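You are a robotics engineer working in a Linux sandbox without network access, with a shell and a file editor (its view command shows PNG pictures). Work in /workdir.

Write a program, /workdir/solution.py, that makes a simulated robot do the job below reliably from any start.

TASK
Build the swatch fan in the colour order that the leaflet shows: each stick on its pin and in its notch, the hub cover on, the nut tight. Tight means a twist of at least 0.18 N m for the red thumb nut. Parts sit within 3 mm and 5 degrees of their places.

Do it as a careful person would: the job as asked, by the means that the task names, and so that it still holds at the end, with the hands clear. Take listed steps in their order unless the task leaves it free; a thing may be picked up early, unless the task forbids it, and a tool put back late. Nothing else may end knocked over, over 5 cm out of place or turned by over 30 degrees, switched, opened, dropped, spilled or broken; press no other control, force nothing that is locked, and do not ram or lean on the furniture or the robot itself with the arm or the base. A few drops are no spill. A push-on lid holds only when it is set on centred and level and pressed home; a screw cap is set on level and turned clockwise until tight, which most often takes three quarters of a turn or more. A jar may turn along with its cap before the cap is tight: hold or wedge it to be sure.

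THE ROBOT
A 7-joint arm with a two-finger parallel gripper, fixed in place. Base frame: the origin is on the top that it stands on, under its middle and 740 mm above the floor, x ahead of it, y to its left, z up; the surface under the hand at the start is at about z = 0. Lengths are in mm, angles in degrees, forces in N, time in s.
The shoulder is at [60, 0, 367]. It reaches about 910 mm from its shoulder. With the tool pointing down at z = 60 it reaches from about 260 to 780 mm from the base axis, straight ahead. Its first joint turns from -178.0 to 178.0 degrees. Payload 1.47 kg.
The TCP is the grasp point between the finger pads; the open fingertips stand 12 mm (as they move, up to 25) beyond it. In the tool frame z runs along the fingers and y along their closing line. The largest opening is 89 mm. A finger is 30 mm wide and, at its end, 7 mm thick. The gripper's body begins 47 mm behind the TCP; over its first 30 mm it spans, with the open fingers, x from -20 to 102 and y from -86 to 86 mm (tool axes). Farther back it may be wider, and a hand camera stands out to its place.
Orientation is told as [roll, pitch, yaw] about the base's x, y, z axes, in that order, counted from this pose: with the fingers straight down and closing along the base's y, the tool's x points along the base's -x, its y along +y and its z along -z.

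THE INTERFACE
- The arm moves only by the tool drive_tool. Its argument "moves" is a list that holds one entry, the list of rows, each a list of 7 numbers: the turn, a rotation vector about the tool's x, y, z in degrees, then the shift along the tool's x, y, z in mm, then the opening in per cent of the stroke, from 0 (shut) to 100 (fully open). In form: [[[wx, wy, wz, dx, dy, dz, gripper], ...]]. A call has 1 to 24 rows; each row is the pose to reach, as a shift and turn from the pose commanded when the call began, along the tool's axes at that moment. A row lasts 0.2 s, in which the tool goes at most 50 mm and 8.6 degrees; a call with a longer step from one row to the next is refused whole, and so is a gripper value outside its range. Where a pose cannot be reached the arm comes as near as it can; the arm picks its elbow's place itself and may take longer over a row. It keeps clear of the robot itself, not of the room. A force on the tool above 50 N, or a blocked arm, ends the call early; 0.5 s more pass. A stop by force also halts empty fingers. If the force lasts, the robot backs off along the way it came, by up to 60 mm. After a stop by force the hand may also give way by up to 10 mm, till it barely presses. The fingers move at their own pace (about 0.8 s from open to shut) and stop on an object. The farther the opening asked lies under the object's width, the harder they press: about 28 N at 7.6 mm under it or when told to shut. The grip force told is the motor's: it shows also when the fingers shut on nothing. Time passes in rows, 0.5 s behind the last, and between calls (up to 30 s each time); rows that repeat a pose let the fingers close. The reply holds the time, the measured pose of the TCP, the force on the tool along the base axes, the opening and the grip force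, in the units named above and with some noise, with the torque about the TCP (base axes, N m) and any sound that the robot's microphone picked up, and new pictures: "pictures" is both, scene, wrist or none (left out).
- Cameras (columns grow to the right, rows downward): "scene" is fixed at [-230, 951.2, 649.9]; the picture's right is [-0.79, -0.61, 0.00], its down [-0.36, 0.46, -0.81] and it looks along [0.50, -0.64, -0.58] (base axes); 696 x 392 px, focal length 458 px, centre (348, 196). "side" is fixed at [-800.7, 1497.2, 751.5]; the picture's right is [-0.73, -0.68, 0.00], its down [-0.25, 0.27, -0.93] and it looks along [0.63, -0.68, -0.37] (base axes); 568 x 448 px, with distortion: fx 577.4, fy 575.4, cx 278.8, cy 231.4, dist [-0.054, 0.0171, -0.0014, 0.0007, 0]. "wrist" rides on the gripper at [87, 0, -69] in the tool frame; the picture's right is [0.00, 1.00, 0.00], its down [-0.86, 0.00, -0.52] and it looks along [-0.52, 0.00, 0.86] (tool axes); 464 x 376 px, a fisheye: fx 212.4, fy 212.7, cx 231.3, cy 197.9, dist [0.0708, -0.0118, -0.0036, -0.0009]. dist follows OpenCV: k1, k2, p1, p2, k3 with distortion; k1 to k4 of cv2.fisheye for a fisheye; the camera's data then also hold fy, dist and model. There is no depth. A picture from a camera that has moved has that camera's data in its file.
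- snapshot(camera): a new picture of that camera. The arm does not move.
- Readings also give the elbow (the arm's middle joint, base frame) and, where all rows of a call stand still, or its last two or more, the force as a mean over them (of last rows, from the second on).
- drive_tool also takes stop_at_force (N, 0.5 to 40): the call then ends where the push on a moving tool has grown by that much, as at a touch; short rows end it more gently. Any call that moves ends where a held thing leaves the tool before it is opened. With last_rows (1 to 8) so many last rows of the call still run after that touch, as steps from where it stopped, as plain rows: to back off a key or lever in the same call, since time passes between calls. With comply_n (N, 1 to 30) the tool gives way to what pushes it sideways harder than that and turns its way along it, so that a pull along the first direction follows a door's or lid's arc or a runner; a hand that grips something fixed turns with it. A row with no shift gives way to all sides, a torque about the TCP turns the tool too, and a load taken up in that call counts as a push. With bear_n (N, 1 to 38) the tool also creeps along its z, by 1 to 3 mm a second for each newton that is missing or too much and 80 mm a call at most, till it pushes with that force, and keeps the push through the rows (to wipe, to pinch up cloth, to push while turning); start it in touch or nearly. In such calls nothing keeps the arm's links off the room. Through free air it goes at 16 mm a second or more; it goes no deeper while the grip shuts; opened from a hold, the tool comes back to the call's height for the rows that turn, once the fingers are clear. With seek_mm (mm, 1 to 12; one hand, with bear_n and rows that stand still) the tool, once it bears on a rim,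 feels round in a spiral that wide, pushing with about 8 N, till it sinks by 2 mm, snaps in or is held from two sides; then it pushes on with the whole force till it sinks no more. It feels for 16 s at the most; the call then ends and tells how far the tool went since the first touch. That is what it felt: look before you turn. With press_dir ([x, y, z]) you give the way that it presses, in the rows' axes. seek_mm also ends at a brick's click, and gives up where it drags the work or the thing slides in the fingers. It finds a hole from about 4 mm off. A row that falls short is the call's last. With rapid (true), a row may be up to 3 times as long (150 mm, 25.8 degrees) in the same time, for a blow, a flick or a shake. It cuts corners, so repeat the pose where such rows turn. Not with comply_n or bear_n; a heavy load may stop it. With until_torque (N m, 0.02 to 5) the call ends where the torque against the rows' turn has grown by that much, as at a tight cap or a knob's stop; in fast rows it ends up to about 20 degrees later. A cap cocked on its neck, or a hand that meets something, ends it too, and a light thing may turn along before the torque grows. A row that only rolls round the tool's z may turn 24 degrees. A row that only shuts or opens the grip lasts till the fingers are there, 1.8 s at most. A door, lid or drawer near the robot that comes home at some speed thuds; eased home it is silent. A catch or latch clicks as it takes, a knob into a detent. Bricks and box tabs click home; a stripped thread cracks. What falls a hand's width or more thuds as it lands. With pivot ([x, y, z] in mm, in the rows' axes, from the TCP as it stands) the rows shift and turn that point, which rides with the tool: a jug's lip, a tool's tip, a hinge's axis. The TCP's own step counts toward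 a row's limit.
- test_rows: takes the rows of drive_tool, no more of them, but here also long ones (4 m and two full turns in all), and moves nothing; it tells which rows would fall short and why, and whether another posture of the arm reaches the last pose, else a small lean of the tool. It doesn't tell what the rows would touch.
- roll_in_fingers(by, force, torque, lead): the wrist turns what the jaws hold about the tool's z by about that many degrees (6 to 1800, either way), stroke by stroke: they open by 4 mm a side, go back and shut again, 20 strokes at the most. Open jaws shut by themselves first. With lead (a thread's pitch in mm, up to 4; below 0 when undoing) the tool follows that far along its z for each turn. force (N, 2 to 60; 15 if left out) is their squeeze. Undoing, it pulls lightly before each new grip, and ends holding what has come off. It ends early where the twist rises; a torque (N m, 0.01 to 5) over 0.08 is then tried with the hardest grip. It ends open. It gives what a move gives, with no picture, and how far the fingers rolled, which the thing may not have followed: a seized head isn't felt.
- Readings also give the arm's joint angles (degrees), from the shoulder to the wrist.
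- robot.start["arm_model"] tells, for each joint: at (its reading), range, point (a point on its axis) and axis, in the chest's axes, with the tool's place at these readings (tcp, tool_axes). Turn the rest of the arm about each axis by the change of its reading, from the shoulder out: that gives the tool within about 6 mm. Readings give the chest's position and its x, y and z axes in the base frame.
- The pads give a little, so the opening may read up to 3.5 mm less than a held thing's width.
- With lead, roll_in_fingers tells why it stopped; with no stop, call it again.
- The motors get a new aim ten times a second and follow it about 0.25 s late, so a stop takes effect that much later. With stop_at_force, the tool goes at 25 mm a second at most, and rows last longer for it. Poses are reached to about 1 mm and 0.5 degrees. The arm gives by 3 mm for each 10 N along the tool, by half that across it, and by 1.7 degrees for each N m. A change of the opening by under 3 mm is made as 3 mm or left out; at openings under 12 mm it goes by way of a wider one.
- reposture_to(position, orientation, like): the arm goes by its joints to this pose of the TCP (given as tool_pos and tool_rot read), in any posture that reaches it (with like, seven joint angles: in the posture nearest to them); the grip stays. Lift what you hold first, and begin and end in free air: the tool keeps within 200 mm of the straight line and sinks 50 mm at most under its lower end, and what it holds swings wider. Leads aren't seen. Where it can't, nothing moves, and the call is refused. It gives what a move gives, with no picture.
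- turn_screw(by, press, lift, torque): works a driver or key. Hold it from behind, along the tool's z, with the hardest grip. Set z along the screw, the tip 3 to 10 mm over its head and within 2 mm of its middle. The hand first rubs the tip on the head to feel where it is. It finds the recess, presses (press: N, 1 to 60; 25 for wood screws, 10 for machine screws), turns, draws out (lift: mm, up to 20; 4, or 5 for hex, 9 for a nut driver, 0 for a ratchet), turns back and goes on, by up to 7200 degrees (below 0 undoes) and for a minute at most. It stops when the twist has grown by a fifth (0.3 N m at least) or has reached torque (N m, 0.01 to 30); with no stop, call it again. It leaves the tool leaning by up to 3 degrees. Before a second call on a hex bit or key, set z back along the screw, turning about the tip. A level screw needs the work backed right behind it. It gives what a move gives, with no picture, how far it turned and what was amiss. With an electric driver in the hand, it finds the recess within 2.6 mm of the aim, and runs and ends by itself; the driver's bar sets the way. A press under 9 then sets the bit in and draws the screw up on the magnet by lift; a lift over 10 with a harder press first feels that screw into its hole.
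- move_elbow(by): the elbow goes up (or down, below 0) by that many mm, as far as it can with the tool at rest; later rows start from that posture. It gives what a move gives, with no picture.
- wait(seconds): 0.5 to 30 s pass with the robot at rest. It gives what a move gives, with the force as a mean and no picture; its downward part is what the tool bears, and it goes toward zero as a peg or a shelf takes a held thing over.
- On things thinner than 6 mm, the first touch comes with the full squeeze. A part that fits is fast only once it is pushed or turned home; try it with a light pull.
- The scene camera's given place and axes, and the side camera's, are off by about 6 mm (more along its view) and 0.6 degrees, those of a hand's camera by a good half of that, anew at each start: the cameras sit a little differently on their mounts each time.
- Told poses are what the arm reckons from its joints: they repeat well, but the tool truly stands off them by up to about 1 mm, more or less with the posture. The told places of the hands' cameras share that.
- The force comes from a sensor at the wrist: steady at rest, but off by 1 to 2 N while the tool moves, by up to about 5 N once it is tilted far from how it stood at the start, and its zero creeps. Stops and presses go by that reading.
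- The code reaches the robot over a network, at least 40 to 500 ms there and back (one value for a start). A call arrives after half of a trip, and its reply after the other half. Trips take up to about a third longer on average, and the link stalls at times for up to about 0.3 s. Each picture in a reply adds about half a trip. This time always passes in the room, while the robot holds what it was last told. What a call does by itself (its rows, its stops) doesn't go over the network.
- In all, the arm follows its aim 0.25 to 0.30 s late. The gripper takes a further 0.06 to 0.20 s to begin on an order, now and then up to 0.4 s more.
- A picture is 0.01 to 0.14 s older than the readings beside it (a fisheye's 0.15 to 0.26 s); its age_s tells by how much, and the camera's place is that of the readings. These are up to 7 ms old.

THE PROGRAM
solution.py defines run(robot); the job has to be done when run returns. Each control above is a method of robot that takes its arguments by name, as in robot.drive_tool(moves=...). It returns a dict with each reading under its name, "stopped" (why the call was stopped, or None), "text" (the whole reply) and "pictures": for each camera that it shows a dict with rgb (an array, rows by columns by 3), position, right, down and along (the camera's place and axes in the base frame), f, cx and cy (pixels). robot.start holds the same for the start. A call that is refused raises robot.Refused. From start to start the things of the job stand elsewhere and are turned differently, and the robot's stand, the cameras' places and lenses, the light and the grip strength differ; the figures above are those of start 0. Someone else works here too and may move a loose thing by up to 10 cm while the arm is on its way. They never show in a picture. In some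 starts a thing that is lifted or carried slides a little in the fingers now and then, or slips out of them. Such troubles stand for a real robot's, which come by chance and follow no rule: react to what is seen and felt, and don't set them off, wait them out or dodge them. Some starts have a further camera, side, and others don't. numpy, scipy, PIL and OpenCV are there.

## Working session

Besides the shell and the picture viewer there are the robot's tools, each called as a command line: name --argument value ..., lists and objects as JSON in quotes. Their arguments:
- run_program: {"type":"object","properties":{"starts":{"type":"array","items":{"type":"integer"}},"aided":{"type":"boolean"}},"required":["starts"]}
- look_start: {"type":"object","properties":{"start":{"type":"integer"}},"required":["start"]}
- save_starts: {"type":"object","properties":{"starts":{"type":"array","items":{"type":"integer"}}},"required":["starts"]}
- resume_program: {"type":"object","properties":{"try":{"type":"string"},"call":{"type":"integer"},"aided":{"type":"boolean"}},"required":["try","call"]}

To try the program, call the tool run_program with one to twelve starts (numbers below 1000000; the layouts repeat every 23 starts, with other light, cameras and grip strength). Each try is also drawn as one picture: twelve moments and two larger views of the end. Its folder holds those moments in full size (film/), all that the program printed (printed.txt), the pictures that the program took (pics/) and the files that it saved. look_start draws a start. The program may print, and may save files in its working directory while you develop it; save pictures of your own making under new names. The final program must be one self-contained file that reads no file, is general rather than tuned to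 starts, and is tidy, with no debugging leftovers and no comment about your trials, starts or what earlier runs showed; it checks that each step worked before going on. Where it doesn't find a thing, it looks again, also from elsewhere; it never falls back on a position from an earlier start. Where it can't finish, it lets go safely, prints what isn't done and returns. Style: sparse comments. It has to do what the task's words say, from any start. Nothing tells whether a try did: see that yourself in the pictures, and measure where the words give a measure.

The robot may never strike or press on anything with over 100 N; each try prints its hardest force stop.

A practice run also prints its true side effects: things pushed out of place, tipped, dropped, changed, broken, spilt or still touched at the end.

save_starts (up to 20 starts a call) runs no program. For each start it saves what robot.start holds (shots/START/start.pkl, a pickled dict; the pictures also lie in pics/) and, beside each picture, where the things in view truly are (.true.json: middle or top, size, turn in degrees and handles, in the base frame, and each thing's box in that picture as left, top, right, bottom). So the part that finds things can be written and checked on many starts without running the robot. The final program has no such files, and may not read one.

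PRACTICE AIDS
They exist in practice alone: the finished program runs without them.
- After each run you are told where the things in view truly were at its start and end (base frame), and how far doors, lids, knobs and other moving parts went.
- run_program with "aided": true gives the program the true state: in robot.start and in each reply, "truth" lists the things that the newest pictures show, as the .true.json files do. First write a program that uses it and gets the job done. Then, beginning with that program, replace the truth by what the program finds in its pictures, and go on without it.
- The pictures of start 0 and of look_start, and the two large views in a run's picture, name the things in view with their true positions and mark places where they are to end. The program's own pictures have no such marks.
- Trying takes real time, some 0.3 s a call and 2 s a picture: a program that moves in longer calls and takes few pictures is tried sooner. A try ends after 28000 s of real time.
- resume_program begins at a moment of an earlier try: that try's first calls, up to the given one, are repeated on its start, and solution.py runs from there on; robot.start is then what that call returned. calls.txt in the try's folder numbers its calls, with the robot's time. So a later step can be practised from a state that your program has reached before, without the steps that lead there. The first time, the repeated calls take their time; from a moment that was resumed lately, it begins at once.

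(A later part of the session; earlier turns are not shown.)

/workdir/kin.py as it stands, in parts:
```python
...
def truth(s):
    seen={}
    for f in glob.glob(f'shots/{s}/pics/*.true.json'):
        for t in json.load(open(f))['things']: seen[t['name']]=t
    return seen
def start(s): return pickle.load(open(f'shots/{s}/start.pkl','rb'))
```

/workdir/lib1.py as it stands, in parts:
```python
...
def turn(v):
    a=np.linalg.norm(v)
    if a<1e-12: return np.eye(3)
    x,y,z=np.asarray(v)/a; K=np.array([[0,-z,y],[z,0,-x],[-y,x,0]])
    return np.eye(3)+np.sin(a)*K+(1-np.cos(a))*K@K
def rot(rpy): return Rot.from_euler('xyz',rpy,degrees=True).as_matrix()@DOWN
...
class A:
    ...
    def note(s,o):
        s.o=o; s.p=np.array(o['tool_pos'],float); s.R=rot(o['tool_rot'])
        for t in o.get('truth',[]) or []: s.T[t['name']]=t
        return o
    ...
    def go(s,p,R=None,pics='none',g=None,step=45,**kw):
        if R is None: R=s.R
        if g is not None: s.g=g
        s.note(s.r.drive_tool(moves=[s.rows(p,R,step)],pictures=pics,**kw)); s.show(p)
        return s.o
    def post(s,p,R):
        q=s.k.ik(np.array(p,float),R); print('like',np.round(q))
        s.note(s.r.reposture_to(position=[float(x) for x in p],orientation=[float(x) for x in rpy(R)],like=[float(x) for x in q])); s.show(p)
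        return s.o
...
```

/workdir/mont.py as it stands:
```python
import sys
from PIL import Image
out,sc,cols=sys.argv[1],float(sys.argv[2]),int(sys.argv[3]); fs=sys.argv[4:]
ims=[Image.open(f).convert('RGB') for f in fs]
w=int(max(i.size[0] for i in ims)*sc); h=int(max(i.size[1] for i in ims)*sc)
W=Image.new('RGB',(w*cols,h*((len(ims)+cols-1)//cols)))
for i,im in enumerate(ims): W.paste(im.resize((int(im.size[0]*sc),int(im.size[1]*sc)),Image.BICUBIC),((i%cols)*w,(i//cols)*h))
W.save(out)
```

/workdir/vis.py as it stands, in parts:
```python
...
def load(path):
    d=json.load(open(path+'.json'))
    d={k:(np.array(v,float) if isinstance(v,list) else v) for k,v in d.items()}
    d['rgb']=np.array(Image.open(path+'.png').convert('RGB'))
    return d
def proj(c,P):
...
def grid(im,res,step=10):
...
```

View /workdir/m0.png

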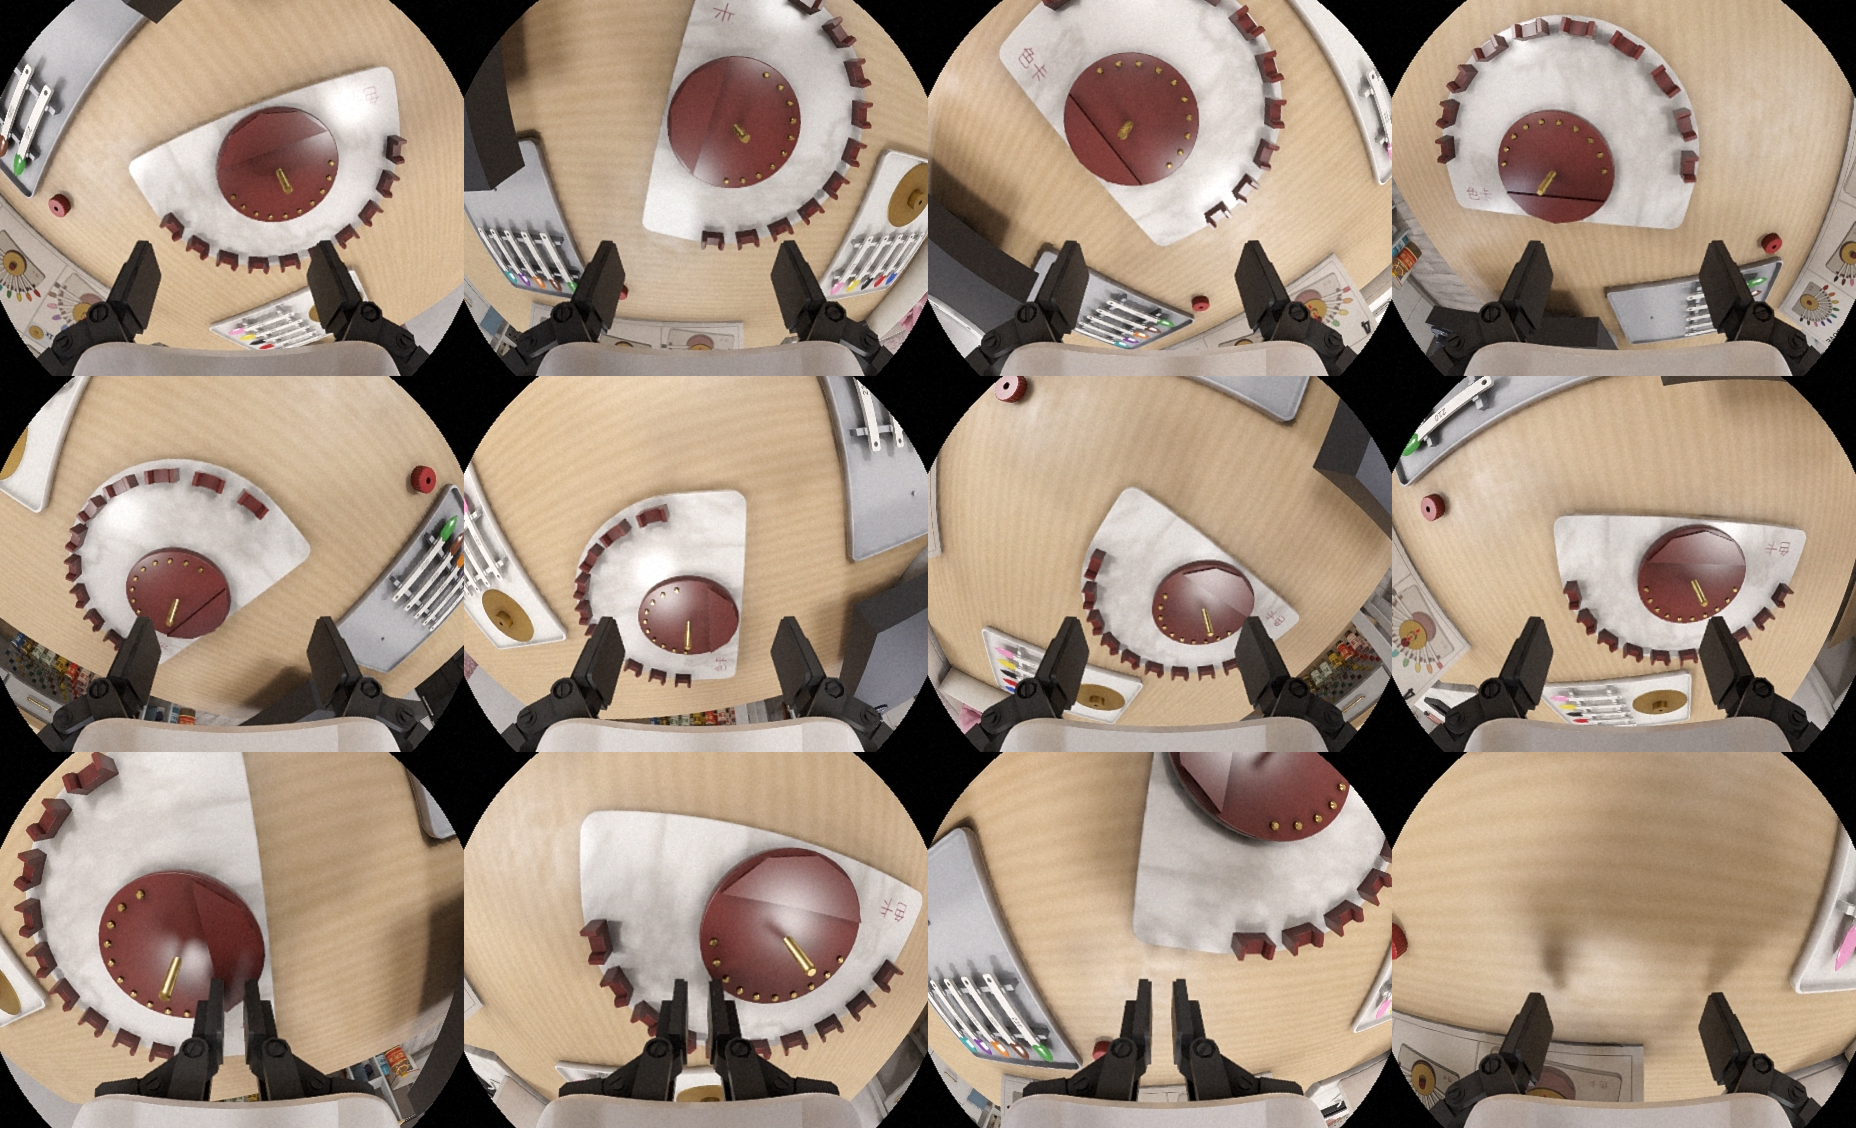

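```bash
cd /workdir; cat lib1.py - > solution.py <<'E'
def run(robot):
    a=A(robot)
    def hub():
        S=a.T['swatch stand']; y=np.radians(S['yaw']); H=np.array(S['centre'][:2])-31.5*np.array([-np.sin(y),np.cos(y)])
        return np.array([*H,22]),S
    H,S=hub()
    a.post([H[0]+10,H[1]+30,200],rot([0,0,0])); a.go(a.p,pics='wrist'); H,S=hub(); print(H)
    for yaw in (0,-60,-120,180,120):
        d=np.array([np.cos(np.radians(yaw)),np.sin(np.radians(yaw)),0])
        a.post(H+50*d+[0,0,75],rot([0,0,yaw])); a.go(a.p,pics='wrist')
    H,S=hub(); print(H)
    a.go(a.p+[0,0,30])
    for k in (0,3,6,9):
        yaw=S['yaw']+171-18*k; d=np.array([np.cos(np.radians(yaw)),np.sin(np.radians(yaw)),0])
        a.post(H+88*d+[0,0,100],rot([0,0,yaw]))
        a.go(H+88*d+[0,0,35],rot([0,0,yaw]),'wrist',g=13)
        a.go(H+88*d+[0,0,100],rot([0,0,yaw]))
    # camera outside, looking in, low
    for k in (2,7):
        yaw=S['yaw']+171-18*k; d=np.array([np.cos(np.radians(yaw)),np.sin(np.radians(yaw)),0])
        a.post(H+75*d+[0,0,100],rot([0,0,yaw+180]))
        a.go(H+75*d+[0,0,20],rot([0,0,yaw+180]),'wrist',g=100)
        a.go(H+75*d+[0,0,100])
    a.post([400,400,60],rot([0,0,0]))
    def rel(row,n=1):
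        o=a.note(robot.drive_tool(moves=[[list(map(float,r))+[100] for r in row]])); return np.r_[o['tool_pos'],o['tool_rot']]
    for ax,st in ((3,.3),(4,.3),(2,.15)):
        base=rel([[0]*6]); out=[]; c=0
        for sg in [1]*8+[-1]*12+[1]*4:
            r=[0]*6; r[ax]=sg*st; c+=sg*st
            out.append('%.2f:%s'%(c,' '.join('%.1f'%v for v in (rel([r])-base)[[0,1,2,5]])))
        print(ax,' | '.join(out))
    for rep in range(6):
        rel([[0,0,3*(-1)**rep,20*(-1)**(rep//2),15*(-1)**rep,-20]]); b=rel([[0,0,-3*(-1)**rep,-20*(-1)**(rep//2),-15*(-1)**rep,20]])
        rows=[[0,0,s*.6,s*2,s*2,0] for s in (1,-.8,.6,-.45,.3,-.15,0)]
        print(b,rel(rows), a.note(robot.wait(seconds=2))['tool_pos'])
E
```

```text
(no output)
```

run_program --starts '[15]' --aided true

```text
start 15: the program ran to its end; ended at 155 s after 131 calls; force stops 0; side effects: none; picture: runs/008_start15/film.png
truly, at the start (base frame, mm): swatch stand middle [231.0, 351.0, 27.0], turned -95.0 degrees; blue swatch stick middle [330.0, 693.0, 17.0], turned 1.0 degrees; red swatch stick middle [331.0, 659.0, 17.0], turned 1.0 degrees; black swatch stick middle [332.0, 625.0, 17.0], turned 1.0 degrees; yellow swatch stick middle [332.0, 591.0, 17.0], turned 1.0 degrees; pink swatch stick middle [333.0, 557.0, 17.0], turned 1.0 degrees; hub cover middle [213.0, 623.0, 12.0], turned -89.0 degrees; green swatch stick middle [313.0, 153.0, 17.0], turned -1.0 degrees; brown swatch stick middle [312.0, 119.0, 17.0], turned -1.0 degrees; orange swatch stick middle [312.0, 85.0, 17.0], turned -1.0 degrees; purple swatch stick middle [312.0, 51.0, 17.0], turned -1.0 degrees; teal swatch stick middle [311.0, 17.0, 17.0], turned -1.0 degrees; red thumb nut middle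 [196.0, 139.0, 11.0], turned -110.0 degrees; grey swatch tray middle [269.0, 85.0, 9.0], turned -91.0 degrees; swatch fan leaflet middle [568.0, 178.0, 133.0], turned -93.0 degrees
truly, at the end (base frame, mm): swatch stand middle [231.0, 351.0, 27.0], turned -95.0 degrees; blue swatch stick middle [330.0, 693.0, 17.0], turned 1.0 degrees; red swatch stick middle [331.0, 659.0, 17.0], turned 1.0 degrees; black swatch stick middle [332.0, 625.0, 17.0], turned 1.0 degrees; yellow swatch stick middle [332.0, 591.0, 17.0], turned 1.0 degrees; pink swatch stick middle [333.0, 557.0, 17.0], turned 1.0 degrees; hub cover middle [213.0, 623.0, 12.0], turned -89.0 degrees; green swatch stick middle [313.0, 153.0, 17.0], turned -1.0 degrees; brown swatch stick middle [312.0, 119.0, 17.0], turned -1.0 degrees; orange swatch stick middle [312.0, 85.0, 17.0], turned -1.0 degrees; purple swatch stick middle [312.0, 51.0, 17.0], turned -1.0 degrees; teal swatch stick middle [311.0, 17.0, 17.0], turned -1.0 degrees; red thumb nut middle [196.0, 139.0, 11.0], turned -110.0 degrees; white swatch tray middle [288.0, 625.0, 9.0], turned -89.0 degrees; swatch fan leaflet middle [568.0, 178.0, 133.0], turned -93.0 degrees; grey swatch tray middle [269.0, 85.0, 9.0], turned -91.0 degrees
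1.3 0.8 -0.1 0.0 | 1.20:-1.3 0.8 -0.1 0.0 | 0.90:-1.3 0.8 -0.1 0.0 | 0.60:-0.2 1.0 -0.3 0.0 | 0.30:-0.3 1.0 -0.4 0.0 | -0.00:-0.3 1.0 -0.4 0.0 | -0.30:0.8 0.6 0.4 0.0 | -0.60:1.0 0.6 0.5 0.0 | -0.90:0.9 0.6 0.5 0.0 | -1.20:0.9 0.6 0.5 0.0 | -0.90:0.9 0.6 0.5 0.0 | -0.60:0.9 0.6 0.5 0.0 | -0.30:0.9 0.6 0.5 0.0 | -0.00:0.9 0.6 0.5 0.0
4 0.30:-0.5 1.0 -0.1 0.0 | 0.60:-0.5 0.8 -0.2 0.0 | 0.90:-0.4 0.8 -0.1 0.0 | 1.20:-0.5 0.8 -0.2 0.0 | 1.50:-0.9 1.8 -0.1 0.0 | 1.80:-0.9 1.7 -0.1 0.0 | 2.10:-0.9 1.7 -0.1 0.0 | 2.40:-1.0 2.4 0.3 0.0 | 2.10:-1.1 1.7 -0.4 0.0 | 1.80:-1.0 1.8 -0.3 0.0 | 1.50:-1.0 1.8 -0.3 0.0 | 1.20:-0.6 0.8 -0.5 0.0 | 0.90:-0.6 1.0 -0.4 0.0 | 0.60:-0.6 1.0 -0.4 0.0 | 0.30:-0.6 1.0 -0.4 0.0 | -0.00:-1.0 -0.4 -0.2 0.0 | -0.30:-0.9 -0.2 -0.1 0.0 | -0.60:-0.9 -0.2 -0.2 0.0 | -0.90:-0.9 -0.3 -0.2 0.0 | -1.20:-0.6 -1.3 -0.2 0.0 | -0.90:-0.7 -1.3 -0.2 0.0 | -0.60:-1.1 -0.3 -0.2 0.0 | -0.30:-1.1 -0.4 -0.3 0.0 | -0.00:-1.0 -0.4 -0.2 0.0
2 0.15:0.1 -0.1 0.0 0.0 | 0.30:0.0 0.0 0.0 0.0 | 0.45:0.1 -0.1 0.0 0.0 | 0.60:0.1 -0.1 -0.1 -0.5 | 0.75:0.0 -0.1 -0.1 -0.5 | 0.90:0.0 -0.1 -0.1 -0.5 | 1.05:0.1 -0.1 -0.1 -1.0 | 1.20:0.0 -0.1 -0.1 -1.0 | 1.05:0.0 -0.1 -0.1 -1.0 | 0.90:0.0 -0.1 -0.1 -1.0 | 0.75:0.0 0.0 -0.1 -0.5 | 0.60:0.0 -0.1 -0.1 -0.5 | 0.45:0.0 -0.1 -0.1 -0.5 | 0.30:0.0 0.0 -0.2 0.0 | 0.15:0.0 -0.1 -0.2 0.0 | -0.00:0.0 -0.1 -0.2 0.0 | -0.15:0.0 -0.1 -0.2 0.5 | -0.30:0.0 -0.1 -0.2 0.5 | -0.45:0.0 -0.1 -0.2 0.5 | -0.60:0.0 -0.1 -0.2 0.5 | -0.45:0.0 -0.1 -0.2 0.5 | -0.30:0.0 0.0 -0.2 0.5 | -0.15:0.0 -0.1 -0.2 0.5 | -0.00:0.0 -0.1 -0.2 0.5
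[ 3.992e+02  3.985e+02  5.940e+01 -2.000e-01  2.000e-01  0.000e+00] [ 3.989e+02  3.994e+02  5.970e+01 -2.000e-01  1.000e-01  0.000e+00] [398.9, 399.4, 59.7]
[ 3.982e+02  4.001e+02  5.960e+01 -1.000e-01  1.000e-01  3.000e-01] [ 3.983e+02  4.005e+02  5.940e+01 -1.000e-01  1.000e-01  0.000e+00] [398.3, 400.5, 59.4]
[ 3.980e+02  4.018e+02  6.080e+01  0.000e+00  0.000e+00 -2.000e-01] [ 3.976e+02  4.012e+02  6.020e+01 -1.000e-01  0.000e+00  1.000e-01] [397.5, 401.1, 60.2]
[ 3.967e+02  3.999e+02  5.980e+01 -1.000e-01  0.000e+00  0.000e+00] [ 3.973e+02  4.002e+02  5.970e+01 -1.000e-01  0.000e+00  2.000e-01] [397.3, 400.3, 59.7]
[3.964e+02 3.987e+02 6.020e+01 2.000e-01 0.000e+00 0.000e+00] [ 3.963e+02  3.988e+02  5.970e+01  2.000e-01 -1.000e-01  0.000e+00] [396.3, 398.8, 59.8]
[ 3.960e+02  4.002e+02  6.030e+01  2.000e-01 -1.000e-01 -1.000e-01] [ 3.955e+02  3.998e+02  5.990e+01  1.000e-01 -1.000e-01 -1.000e-01] [395.5, 399.9, 59.9]
```

```bash
cd /workdir; ls runs/008_start15/pics/*_wrist.png | xargs -n1 basename | tr '\n' ' '; F=($(ls runs/008_start15/pics/*_wrist.png)); python3 mont.py m0.png 2 2 ${F[2]} ${F[8]} ${F[10]} ${F[11]}
```

```text
000_wrist.png 002_wrist.png 004_wrist.png 007_wrist.png 009_wrist.png 012_wrist.png 014_wrist.png 018_wrist.png 022_wrist.png 025_wrist.png 029_wrist.png 033_wrist.png 037_wrist.png 
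```

View /workdir/m0.png

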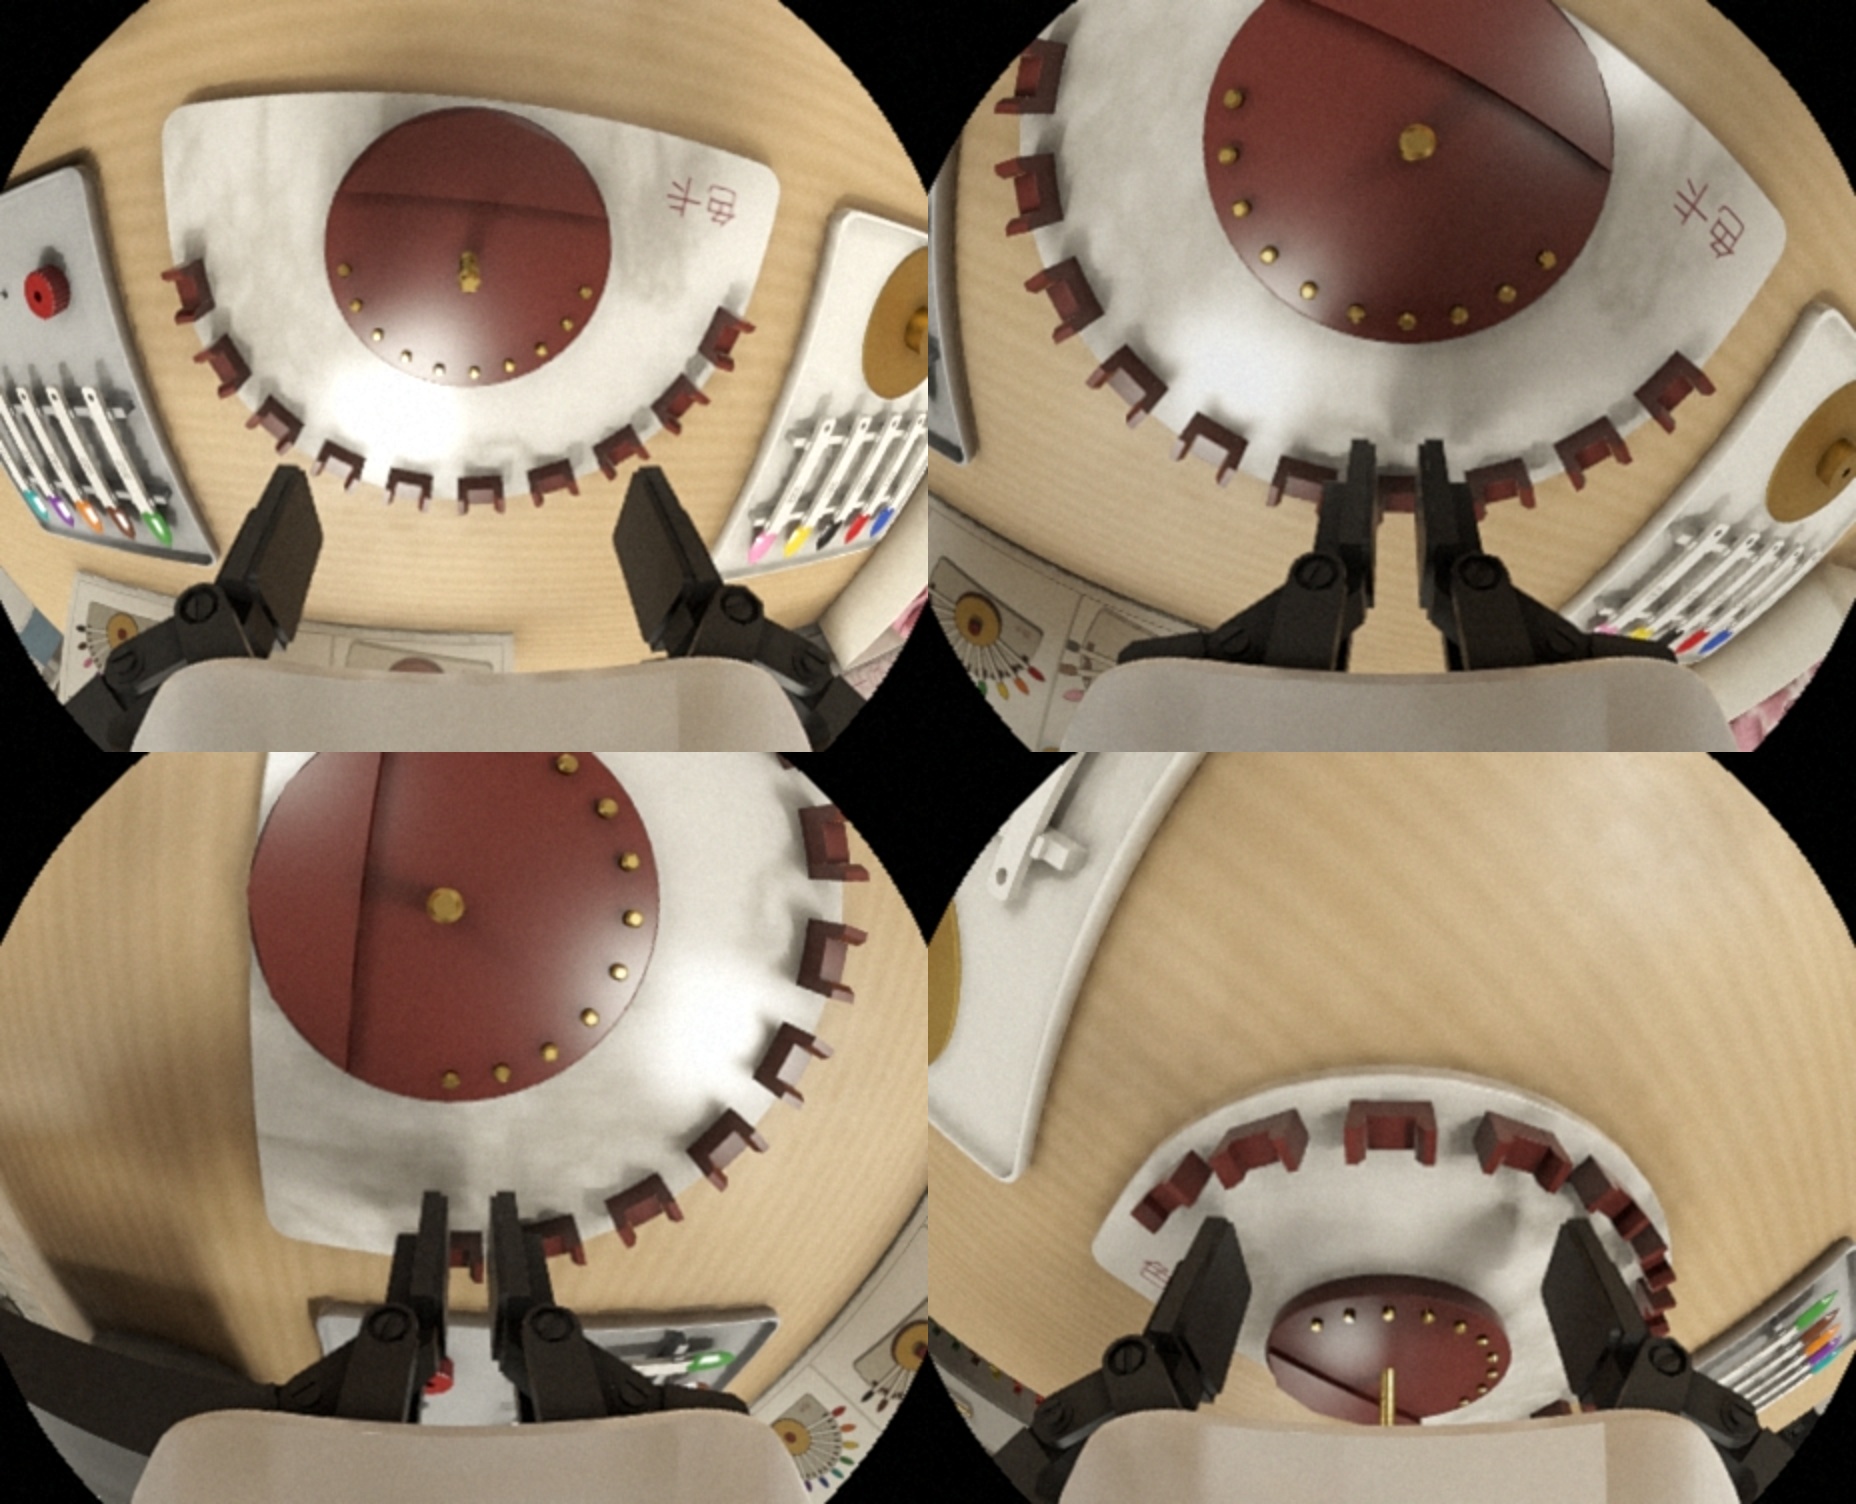

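```bash
cd /workdir; cat > ba0.py <<'E'
from vis import *
from lib1 import turn
from scipy.optimize import least_squares
import glob,sys
np.set_printoptions(precision=2,suppress=True,linewidth=150)
def corr(c,he):
    A=np.array([c['right'],c['down'],c['along']]).T
    d=dict(c); d['position']=c['position']+A@he[:3]; B=A@turn(np.radians(he[3:6]))
    d['right'],d['down'],d['along']=B.T
    return d
names='zb zh rh rb back ri ro hw ze rp zp zs bias'.split()
g0=np.array([12,22,50,125,56,107,115,10,28,43,24,54,0.])
def model(g,camloc):
    zb,zh,rh,rb,back,ri,ro,hw,ze,rp,zp,zs,bias=g
    P=[];T=[];N=[];C=[];G=[]
    Z=np.array([0,0,1.])
    def add(p,t,n,ch,gr): P.append(p);T.append(t);N.append(n);C.append(ch);G.append(gr)
    for a in np.radians(np.arange(0,360,5)):
        n=np.array([np.cos(a),np.sin(a),0]); f=n@(camloc-50*n)
        if f<-3 and n[1]>-.3: add(rh*n+zh*Z,np.cross(Z,n),n,1,0)
        elif f>10: add(rh*n+zb*Z,np.cross(Z,n),n,1,1)
    for x in np.arange(-110,111,5):
        n=np.array([0,-1.,0])
        if abs(x)>40 and n@(camloc-[x,-56,0])<-2: add(np.array([x,-back,zb]),np.array([1.,0,0]),-n,2,2)
    for s in (-1,1):
        for y in np.arange(-44,-2,4):
            n=np.array([s,0,0.])
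            if n@(camloc-[125*s,y,0])<-2: add(np.array([s*rb,y,zb]),np.array([0,1.,0]),-n,2,3)
    for k in range(10):
        a=np.radians(171-18*k); n=np.array([np.cos(a),np.sin(a),0]); t=np.cross(Z,n)
        cr,ct=camloc@n,camloc@t
        if cr<100:
            for u in (-7,-3.5,0,3.5,7): add(ri*n+u*t+zb*Z,t,-n,1,4)
            for u in (-3,0,3): add(ro*n+u*t+zh*Z,t,n,1,5)
            for s in (-1,1):
                if s*ct<8:
                    for h in (4,8): add(ri*n+s*hw*t+(12+h)*Z,Z,s*t,1,6)
                    for r in (109,111,113): add(r*n+s*hw*t+ze*Z,n,s*t,1,7)
        elif cr>125:
            for u in (-7,-3.5,0,3.5,7): add(ro*n+u*t+zb*Z,t,n,1,8)
            for u in (-3,0,3): add(ri*n+u*t+zh*Z,t,-n,1,9)
    return map(np.array,(P,T,N,C,G))
def world(p,pose): 
    return p@turn([0,0,np.radians(pose[2])]).T+[pose[0],pose[1],0]
def measure(c,P,T,N,C,reach):
    uv=proj(c,P); t=proj(c,P+T*.5)-uv; t/=np.linalg.norm(t,axis=1)[:,None]; n=np.c_[-t[:,1],t[:,0]]
    n*=np.sign(((proj(c,P+N*.5)-uv)*n).sum(1))[:,None]
    s=np.arange(-reach-2,reach+2.01,.25)
    prof=0
    for o in (-1,0,1):
        xy=(uv[:,None]+s[None,:,None]*n[:,None]+o*t[:,None]).astype(np.float32)
        prof=prof+cv2.remap(c['rgb'].astype(np.float32),xy[...,0],xy[...,1],cv2.INTER_CUBIC)/3
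    prof=prof[np.arange(len(P)),:,C]
    from scipy.ndimage import gaussian_filter1d
    d=gaussian_filter1d(prof,2.5,axis=1,order=1)*4
    i=d[:,8:-8].argmax(1)+8; r=np.arange(len(P)); a,b,e=d[r,i-1],d[r,i],d[r,i+1]
    off=s[i]+.25*np.clip((a-e)/(2*(a-2*b+e)-1e-9),-1,1)
    ok=(b>8)&(b>=a)&(b>=e)&(uv[:,1]>4)&(uv[:,1]<c['cy']+25)&(np.hypot(uv[:,0]-c['cx'],uv[:,1]-c['cy'])<215)|((b>8)&(uv[:,1]<300)&(uv[:,1]>4)&(abs(uv[:,0]-c['cx'])<45)&(c['open']))
    return uv+off[:,None]*n,n,ok
def pins(g): 
    a=np.radians(171-18*np.arange(10)); return np.c_[g[9]*np.cos(a),g[9]*np.sin(a),np.full(10,g[10])]
def blob(c,uv):
    f=c['rgb'].astype(np.float32); f=f[...,1]-f[...,2]
    out=[];ok=[]
    for u,v in uv:
        good=8<u<455 and 8<v<c['cy']+30
        for it in range(6):
            if not good: break
            p=cv2.getRectSubPix(f,(13,13),(float(u),float(v))); y,x=np.mgrid[-6:7,-6:7]
            w=np.clip(p-np.percentile(p,50)-6,0,25)*(np.hypot(x,y)<5.5)
            if w.sum()<30: good=False; break
            u+=(w*x).sum()/w.sum(); v+=(w*y).sum()/w.sum()
        out.append((u,v)); ok.append(good)
    return np.array(out),np.array(ok)
def run(files,pose,opens):
    cams=[load(f[:-4]) for f in files]
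    for c,o in zip(cams,opens): c['open']=o
    nv=len(cams)
    x=np.r_[pose,np.zeros(6),g0,np.zeros(3*nv)]
    x0=x.copy(); sig=np.r_[10,10,10,4,4,4,.5,.5,.5,np.full(11,3.),1,.5,np.full(3*nv,.3)]
    def cam(x,i):
        c=corr(cams[i],x[3:9]); c['position']=c['position']+x[22+3*i:25+3*i]; return c
    for reach in (7,5,4,3,2,2):
        M=[]
        for i in range(nv):
            c=cam(x,i); loc=turn([0,0,-np.radians(x[2])])@(c['position']-[x[0],x[1],0])
            P,T,N,C,G=model(x[9:22],loc); Rz=turn([0,0,np.radians(x[2])])
            m,n,ok=measure(c,world(P,x),T@Rz.T,N@Rz.T,C,reach)
            b,bok=blob(c,proj(c,world(pins(x[9:22]),x)))
            M.append((loc,m,n,ok,G,b,bok))
        def res(x,parts=False):
            out=[]
            for i,(loc,m,n,ok,G,b,bok) in enumerate(M):
                c=cam(x,i); P=next(model(x[9:22],loc))
                r=((proj(c,world(P,x))-m)*n).sum(1)-x[21]
                rb=(proj(c,world(pins(x[9:22]),x))-b)[bok].ravel()
                out.append((np.r_[r[ok],rb],np.r_[G[ok],np.full(len(rb),10)]))
            r=np.concatenate([o[0] for o in out])
            if parts: return r,np.concatenate([o[1] for o in out])
            return np.r_[r,(x-x0)/sig*.3]
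        for it in range(2):
            r=res(x); J=np.array([(res(x+1e-3*e)-r)/1e-3 for e in np.eye(len(x))]).T
            d=np.zeros(len(x))
            for k in range(5):
                w=1/(1+((r+J@d)/(reach*.2))**2); w[-len(x):]=1
                d=-np.linalg.solve((J.T*w)@J,(J.T*w)@r)
            x=x+d
    r,G=res(x,True)
    print('pose',x[:3],'he',x[3:9]); print({k:round(float(v),2) for k,v in zip(names,x[9:22])}); print(x[22:].reshape(-1,3).T)
    print([(int(g),int((G==g).sum()),round(float(np.median(r[G==g])),2),round(float(np.median(abs(r[G==g]))),2)) for g in np.unique(G)])
    return [cam(x,i) for i in range(nv)],x
if __name__=='__main__':
    import pickle
    F=sorted(glob.glob('runs/008_start15/pics/*_wrist.png'))[1:]
    a=np.radians(-95); cams,x=run(F,[231+31.5*np.sin(a),351-31.5*np.cos(a),-95],[1]*6+[0]*4+[1]*2)
    pickle.dump((cams,x),open('ba15.pkl','wb'))
    F=[f'runs/004_start0/pics/{n}_wrist.png' for n in ('011','013','014')]+sorted(glob.glob('runs/006_start0/pics/*_wrist.png'))[1:8]
    a=np.radians(-17); cams,x=run(F,[186+31.5*np.sin(a),333-31.5*np.cos(a),-17],[1]*20)
    pickle.dump((cams,x),open('ba0.pkl','wb'))
E
time python3 ba0.py
```

```text
pose [195.31 355.58 -95.72] he [-2.14 -0.27 -4.45 -0.15  0.02  0.16]
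{'zb': 13.83, 'zh': 20.37, 'rh': 50.99, 'rb': 125.0, 'back': 56.0, 'ri': 107.0, 'ro': 115.0, 'hw': 10.0, 'ze': 28.0, 'rp': 44.53, 'zp': 23.22, 'zs': 54.0, 'bias': -1.33}
[[ 0.26  1.02  0.68 -0.61 -1.35 -1.02 -1.    0.97  0.1   0.73  0.19  0.05]
 [ 0.52  1.44  0.64  0.42  1.55  2.67 -7.32  0.99 -0.44 -0.88  0.37  0.06]
 [ 0.18  0.15  0.42  0.3  -0.43 -0.37  2.64 -0.74 -0.53 -0.73 -0.88 -0.02]]
[(0, 2627, 0.01, 0.03), (1, 185, -0.0, 0.0), (10, 176, 0.06, 0.17)]
pose [175.83 300.4  -16.7 ] he [ 1.79 -8.72 -0.32 -1.86 -0.9  -0.24]
{'zb': 12.0, 'zh': 17.97, 'rh': 53.48, 'rb': 125.0, 'back': 56.0, 'ri': 107.0, 'ro': 115.0, 'hw': 10.0, 'ze': 28.0, 'rp': 44.38, 'zp': 21.3, 'zs': 54.0, 'bias': 1.44}
[[-0.73  0.49 -0.27 -1.61  2.73 -1.11  0.16  0.38 -1.03  1.  ]
 [-0.23  0.15  0.12 -0.35  0.87 -0.24 -0.03  0.84  0.4  -1.54]
 [-0.06  0.24 -0.23 -1.18  1.74 -0.87 -0.27  0.14 -1.35  1.93]]
[(0, 2335, -0.0, 0.05), (10, 188, -0.06, 0.34)]
real	0m38.359s
user	0m40.420s
sys	0m0.166s
```

```bash
cd /workdir; sed -i "s/c\['open'\]=o/c['open']=bool(o)/" ba0.py; time python3 ba0.py
```

```text
pose [195.79 354.25 -95.08] he [-1.39  1.52 -1.93  0.31 -0.01 -0.57]
{'zb': 11.02, 'zh': 20.84, 'rh': 51.59, 'rb': 123.54, 'back': 55.0, 'ri': 107.53, 'ro': 117.6, 'hw': 11.06, 'ze': 28.32, 'rp': 43.89, 'zp': 23.76, 'zs': 54.0, 'bias': 0.3}
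[[ 0.08  0.53  0.54  0.31  0.09 -0.08 -0.19 -0.53 -1.08  0.8  -0.58  0.11]
 [ 0.5   0.31  0.38  0.17  0.33  0.35  0.22 -0.94 -0.76 -0.39 -0.   -0.16]
 [ 0.05  0.05  0.23  0.35 -0.13 -0.06  0.23 -0.34  0.18  0.23 -0.15 -0.62]]
[(0, 409, -0.01, 0.13), (1, 48, 0.11, 0.12), (2, 185, 0.02, 0.1), (3, 122, 0.0, 0.1), (4, 340, -0.01, 0.11), (5, 133, -0.01, 0.1), (6, 167, -0.0, 0.11), (7, 202, 0.02, 0.12), (8, 45, 0.06, 0.17), (9, 18, 0.16, 0.16), (10, 190, -0.01, 0.11)]
pose [175.91 300.34 -17.01] he [-0.6  -2.06  0.06  0.37 -0.22  0.21]
{'zb': 12.13, 'zh': 22.01, 'rh': 51.35, 'rb': 122.77, 'back': 54.5, 'ri': 106.94, 'ro': 116.95, 'hw': 11.01, 'ze': 29.21, 'rp': 43.72, 'zp': 24.46, 'zs': 54.0, 'bias': 0.24}
[[-0.26  0.13 -0.09  0.33 -0.53 -0.03  0.74 -0.09 -0.17 -0.04]
 [-0.03  0.3  -0.15  0.21 -0.42 -0.02 -0.25  0.15  0.16  0.04]
 [-0.24  0.2  -0.1  -0.34  0.31  0.09 -0.35  0.24  0.1   0.07]]
[(0, 335, -0.04, 0.17), (1, 54, 0.46, 0.46), (2, 181, 0.0, 0.13), (3, 136, -0.03, 0.13), (4, 393, 0.01, 0.1), (5, 190, -0.0, 0.1), (6, 188, -0.02, 0.12), (7, 247, -0.0, 0.13), (10, 184, -0.03, 0.14)]
real	0m36.742s
user	0m39.320s
sys	0m0.084s
```

```bash
cd /workdir; cat > leaf0.py <<'E'
from vis import *
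from ba0 import corr
from scipy.optimize import minimize
import pickle
he=pickle.load(open('ba0.pkl','rb'))[1][3:9]
cs=[corr(load(f'runs/004_start0/pics/{n}_wrist'),he) for n in ('001','002','003','005','006','007','009')]
def rect(c,x,res=1,W=440,Hh=320,ctr=(550,202)):
    yaw,v0,ln=x; a=np.radians(yaw); eu=np.array([np.cos(a),np.sin(a),0]); ev=np.array([-np.sin(a),np.cos(a),0])
    up=ev*np.sin(np.radians(ln))+np.array([0,0,np.cos(np.radians(ln))])
    us=(np.arange(int(W/res))+.5)*res-W/2; hs=Hh-10-(np.arange(int(Hh/res))+.5)*res
    P=np.array([*ctr,0])+v0*ev+us[None,:,None]*eu+hs[:,None,None]*up
    uv=proj(c,P).astype(np.float32)
    im=cv2.remap(c['rgb'],uv[...,0],uv[...,1],cv2.INTER_CUBIC)
    ok=(uv[...,1]>3)&((uv[...,1]<235)|((uv[...,1]<330)&(abs(uv[...,0]-231)<65)))&(np.hypot(uv[...,0]-231,uv[...,1]-198)<225)
    return im,ok
def cost(x,s):
    L=[]
    for c in cs:
        im,ok=rect(c,x,2); g=im.mean(2).astype(np.float32); g=cv2.GaussianBlur(g,(0,0),s)-cv2.GaussianBlur(g,(0,0),4*s)
        L.append(np.where(ok,g,np.nan)[15:-10,10:-10])
    return np.nanmean(np.nanvar(np.array(L),axis=0))
if __name__=='__main__':
    import warnings; warnings.simplefilter('ignore')
    x=np.array([-91,-96,25.])
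    for s in (3,1):
        x=minimize(cost,x,args=(s,),method='Nelder-Mead',options=dict(xatol=.05,fatol=.01,initial_simplex=x+np.r_[np.zeros((1,3)),np.diag([1,4,3])])).x; print(x)
    acc=0;n=0
    for c in cs:
        im,ok=rect(c,x,1/3.5); acc=acc+im*ok[...,None].astype(float); n=n+ok[...,None]
    im=(acc/np.maximum(n,1)).astype(np.uint8); Image.fromarray(grid(im,1/3.5,20)).save('m0.png'); np.save('leaf.npy',im)
    from kin import start,truth
    ims=[]
    for s in list(range(23))+[24,26,47,48,50]:
        t=truth(s).get('swatch fan leaflet')
        if not t: continue
        best=None
        for k,c in start(s)['pictures'].items():
            im,ok=rect(c,[t['yaw'],x[1],x[2]],1,ctr=t['centre'][:2]); im=im[190:310,290:440]
            sc=np.abs(cv2.Laplacian(cv2.GaussianBlur(im.astype(np.float32),(0,0),1.5),-1)).mean()*(im.mean()>90)
            if best is None or sc>best[0]: best=(sc,im)
        ims.append(cv2.resize(best[1],None,fx=1.5,fy=1.5))
    while len(ims)%6: ims.append(ims[0]*0)
    Image.fromarray(np.vstack([np.hstack(ims[i:i+6]) for i in range(0,len(ims),6)])).save('m1.png')
E
python3 leaf0.py
```

```text
[-90.69 -95.58  29.61]
[-90.92 -97.19  29.82]
```

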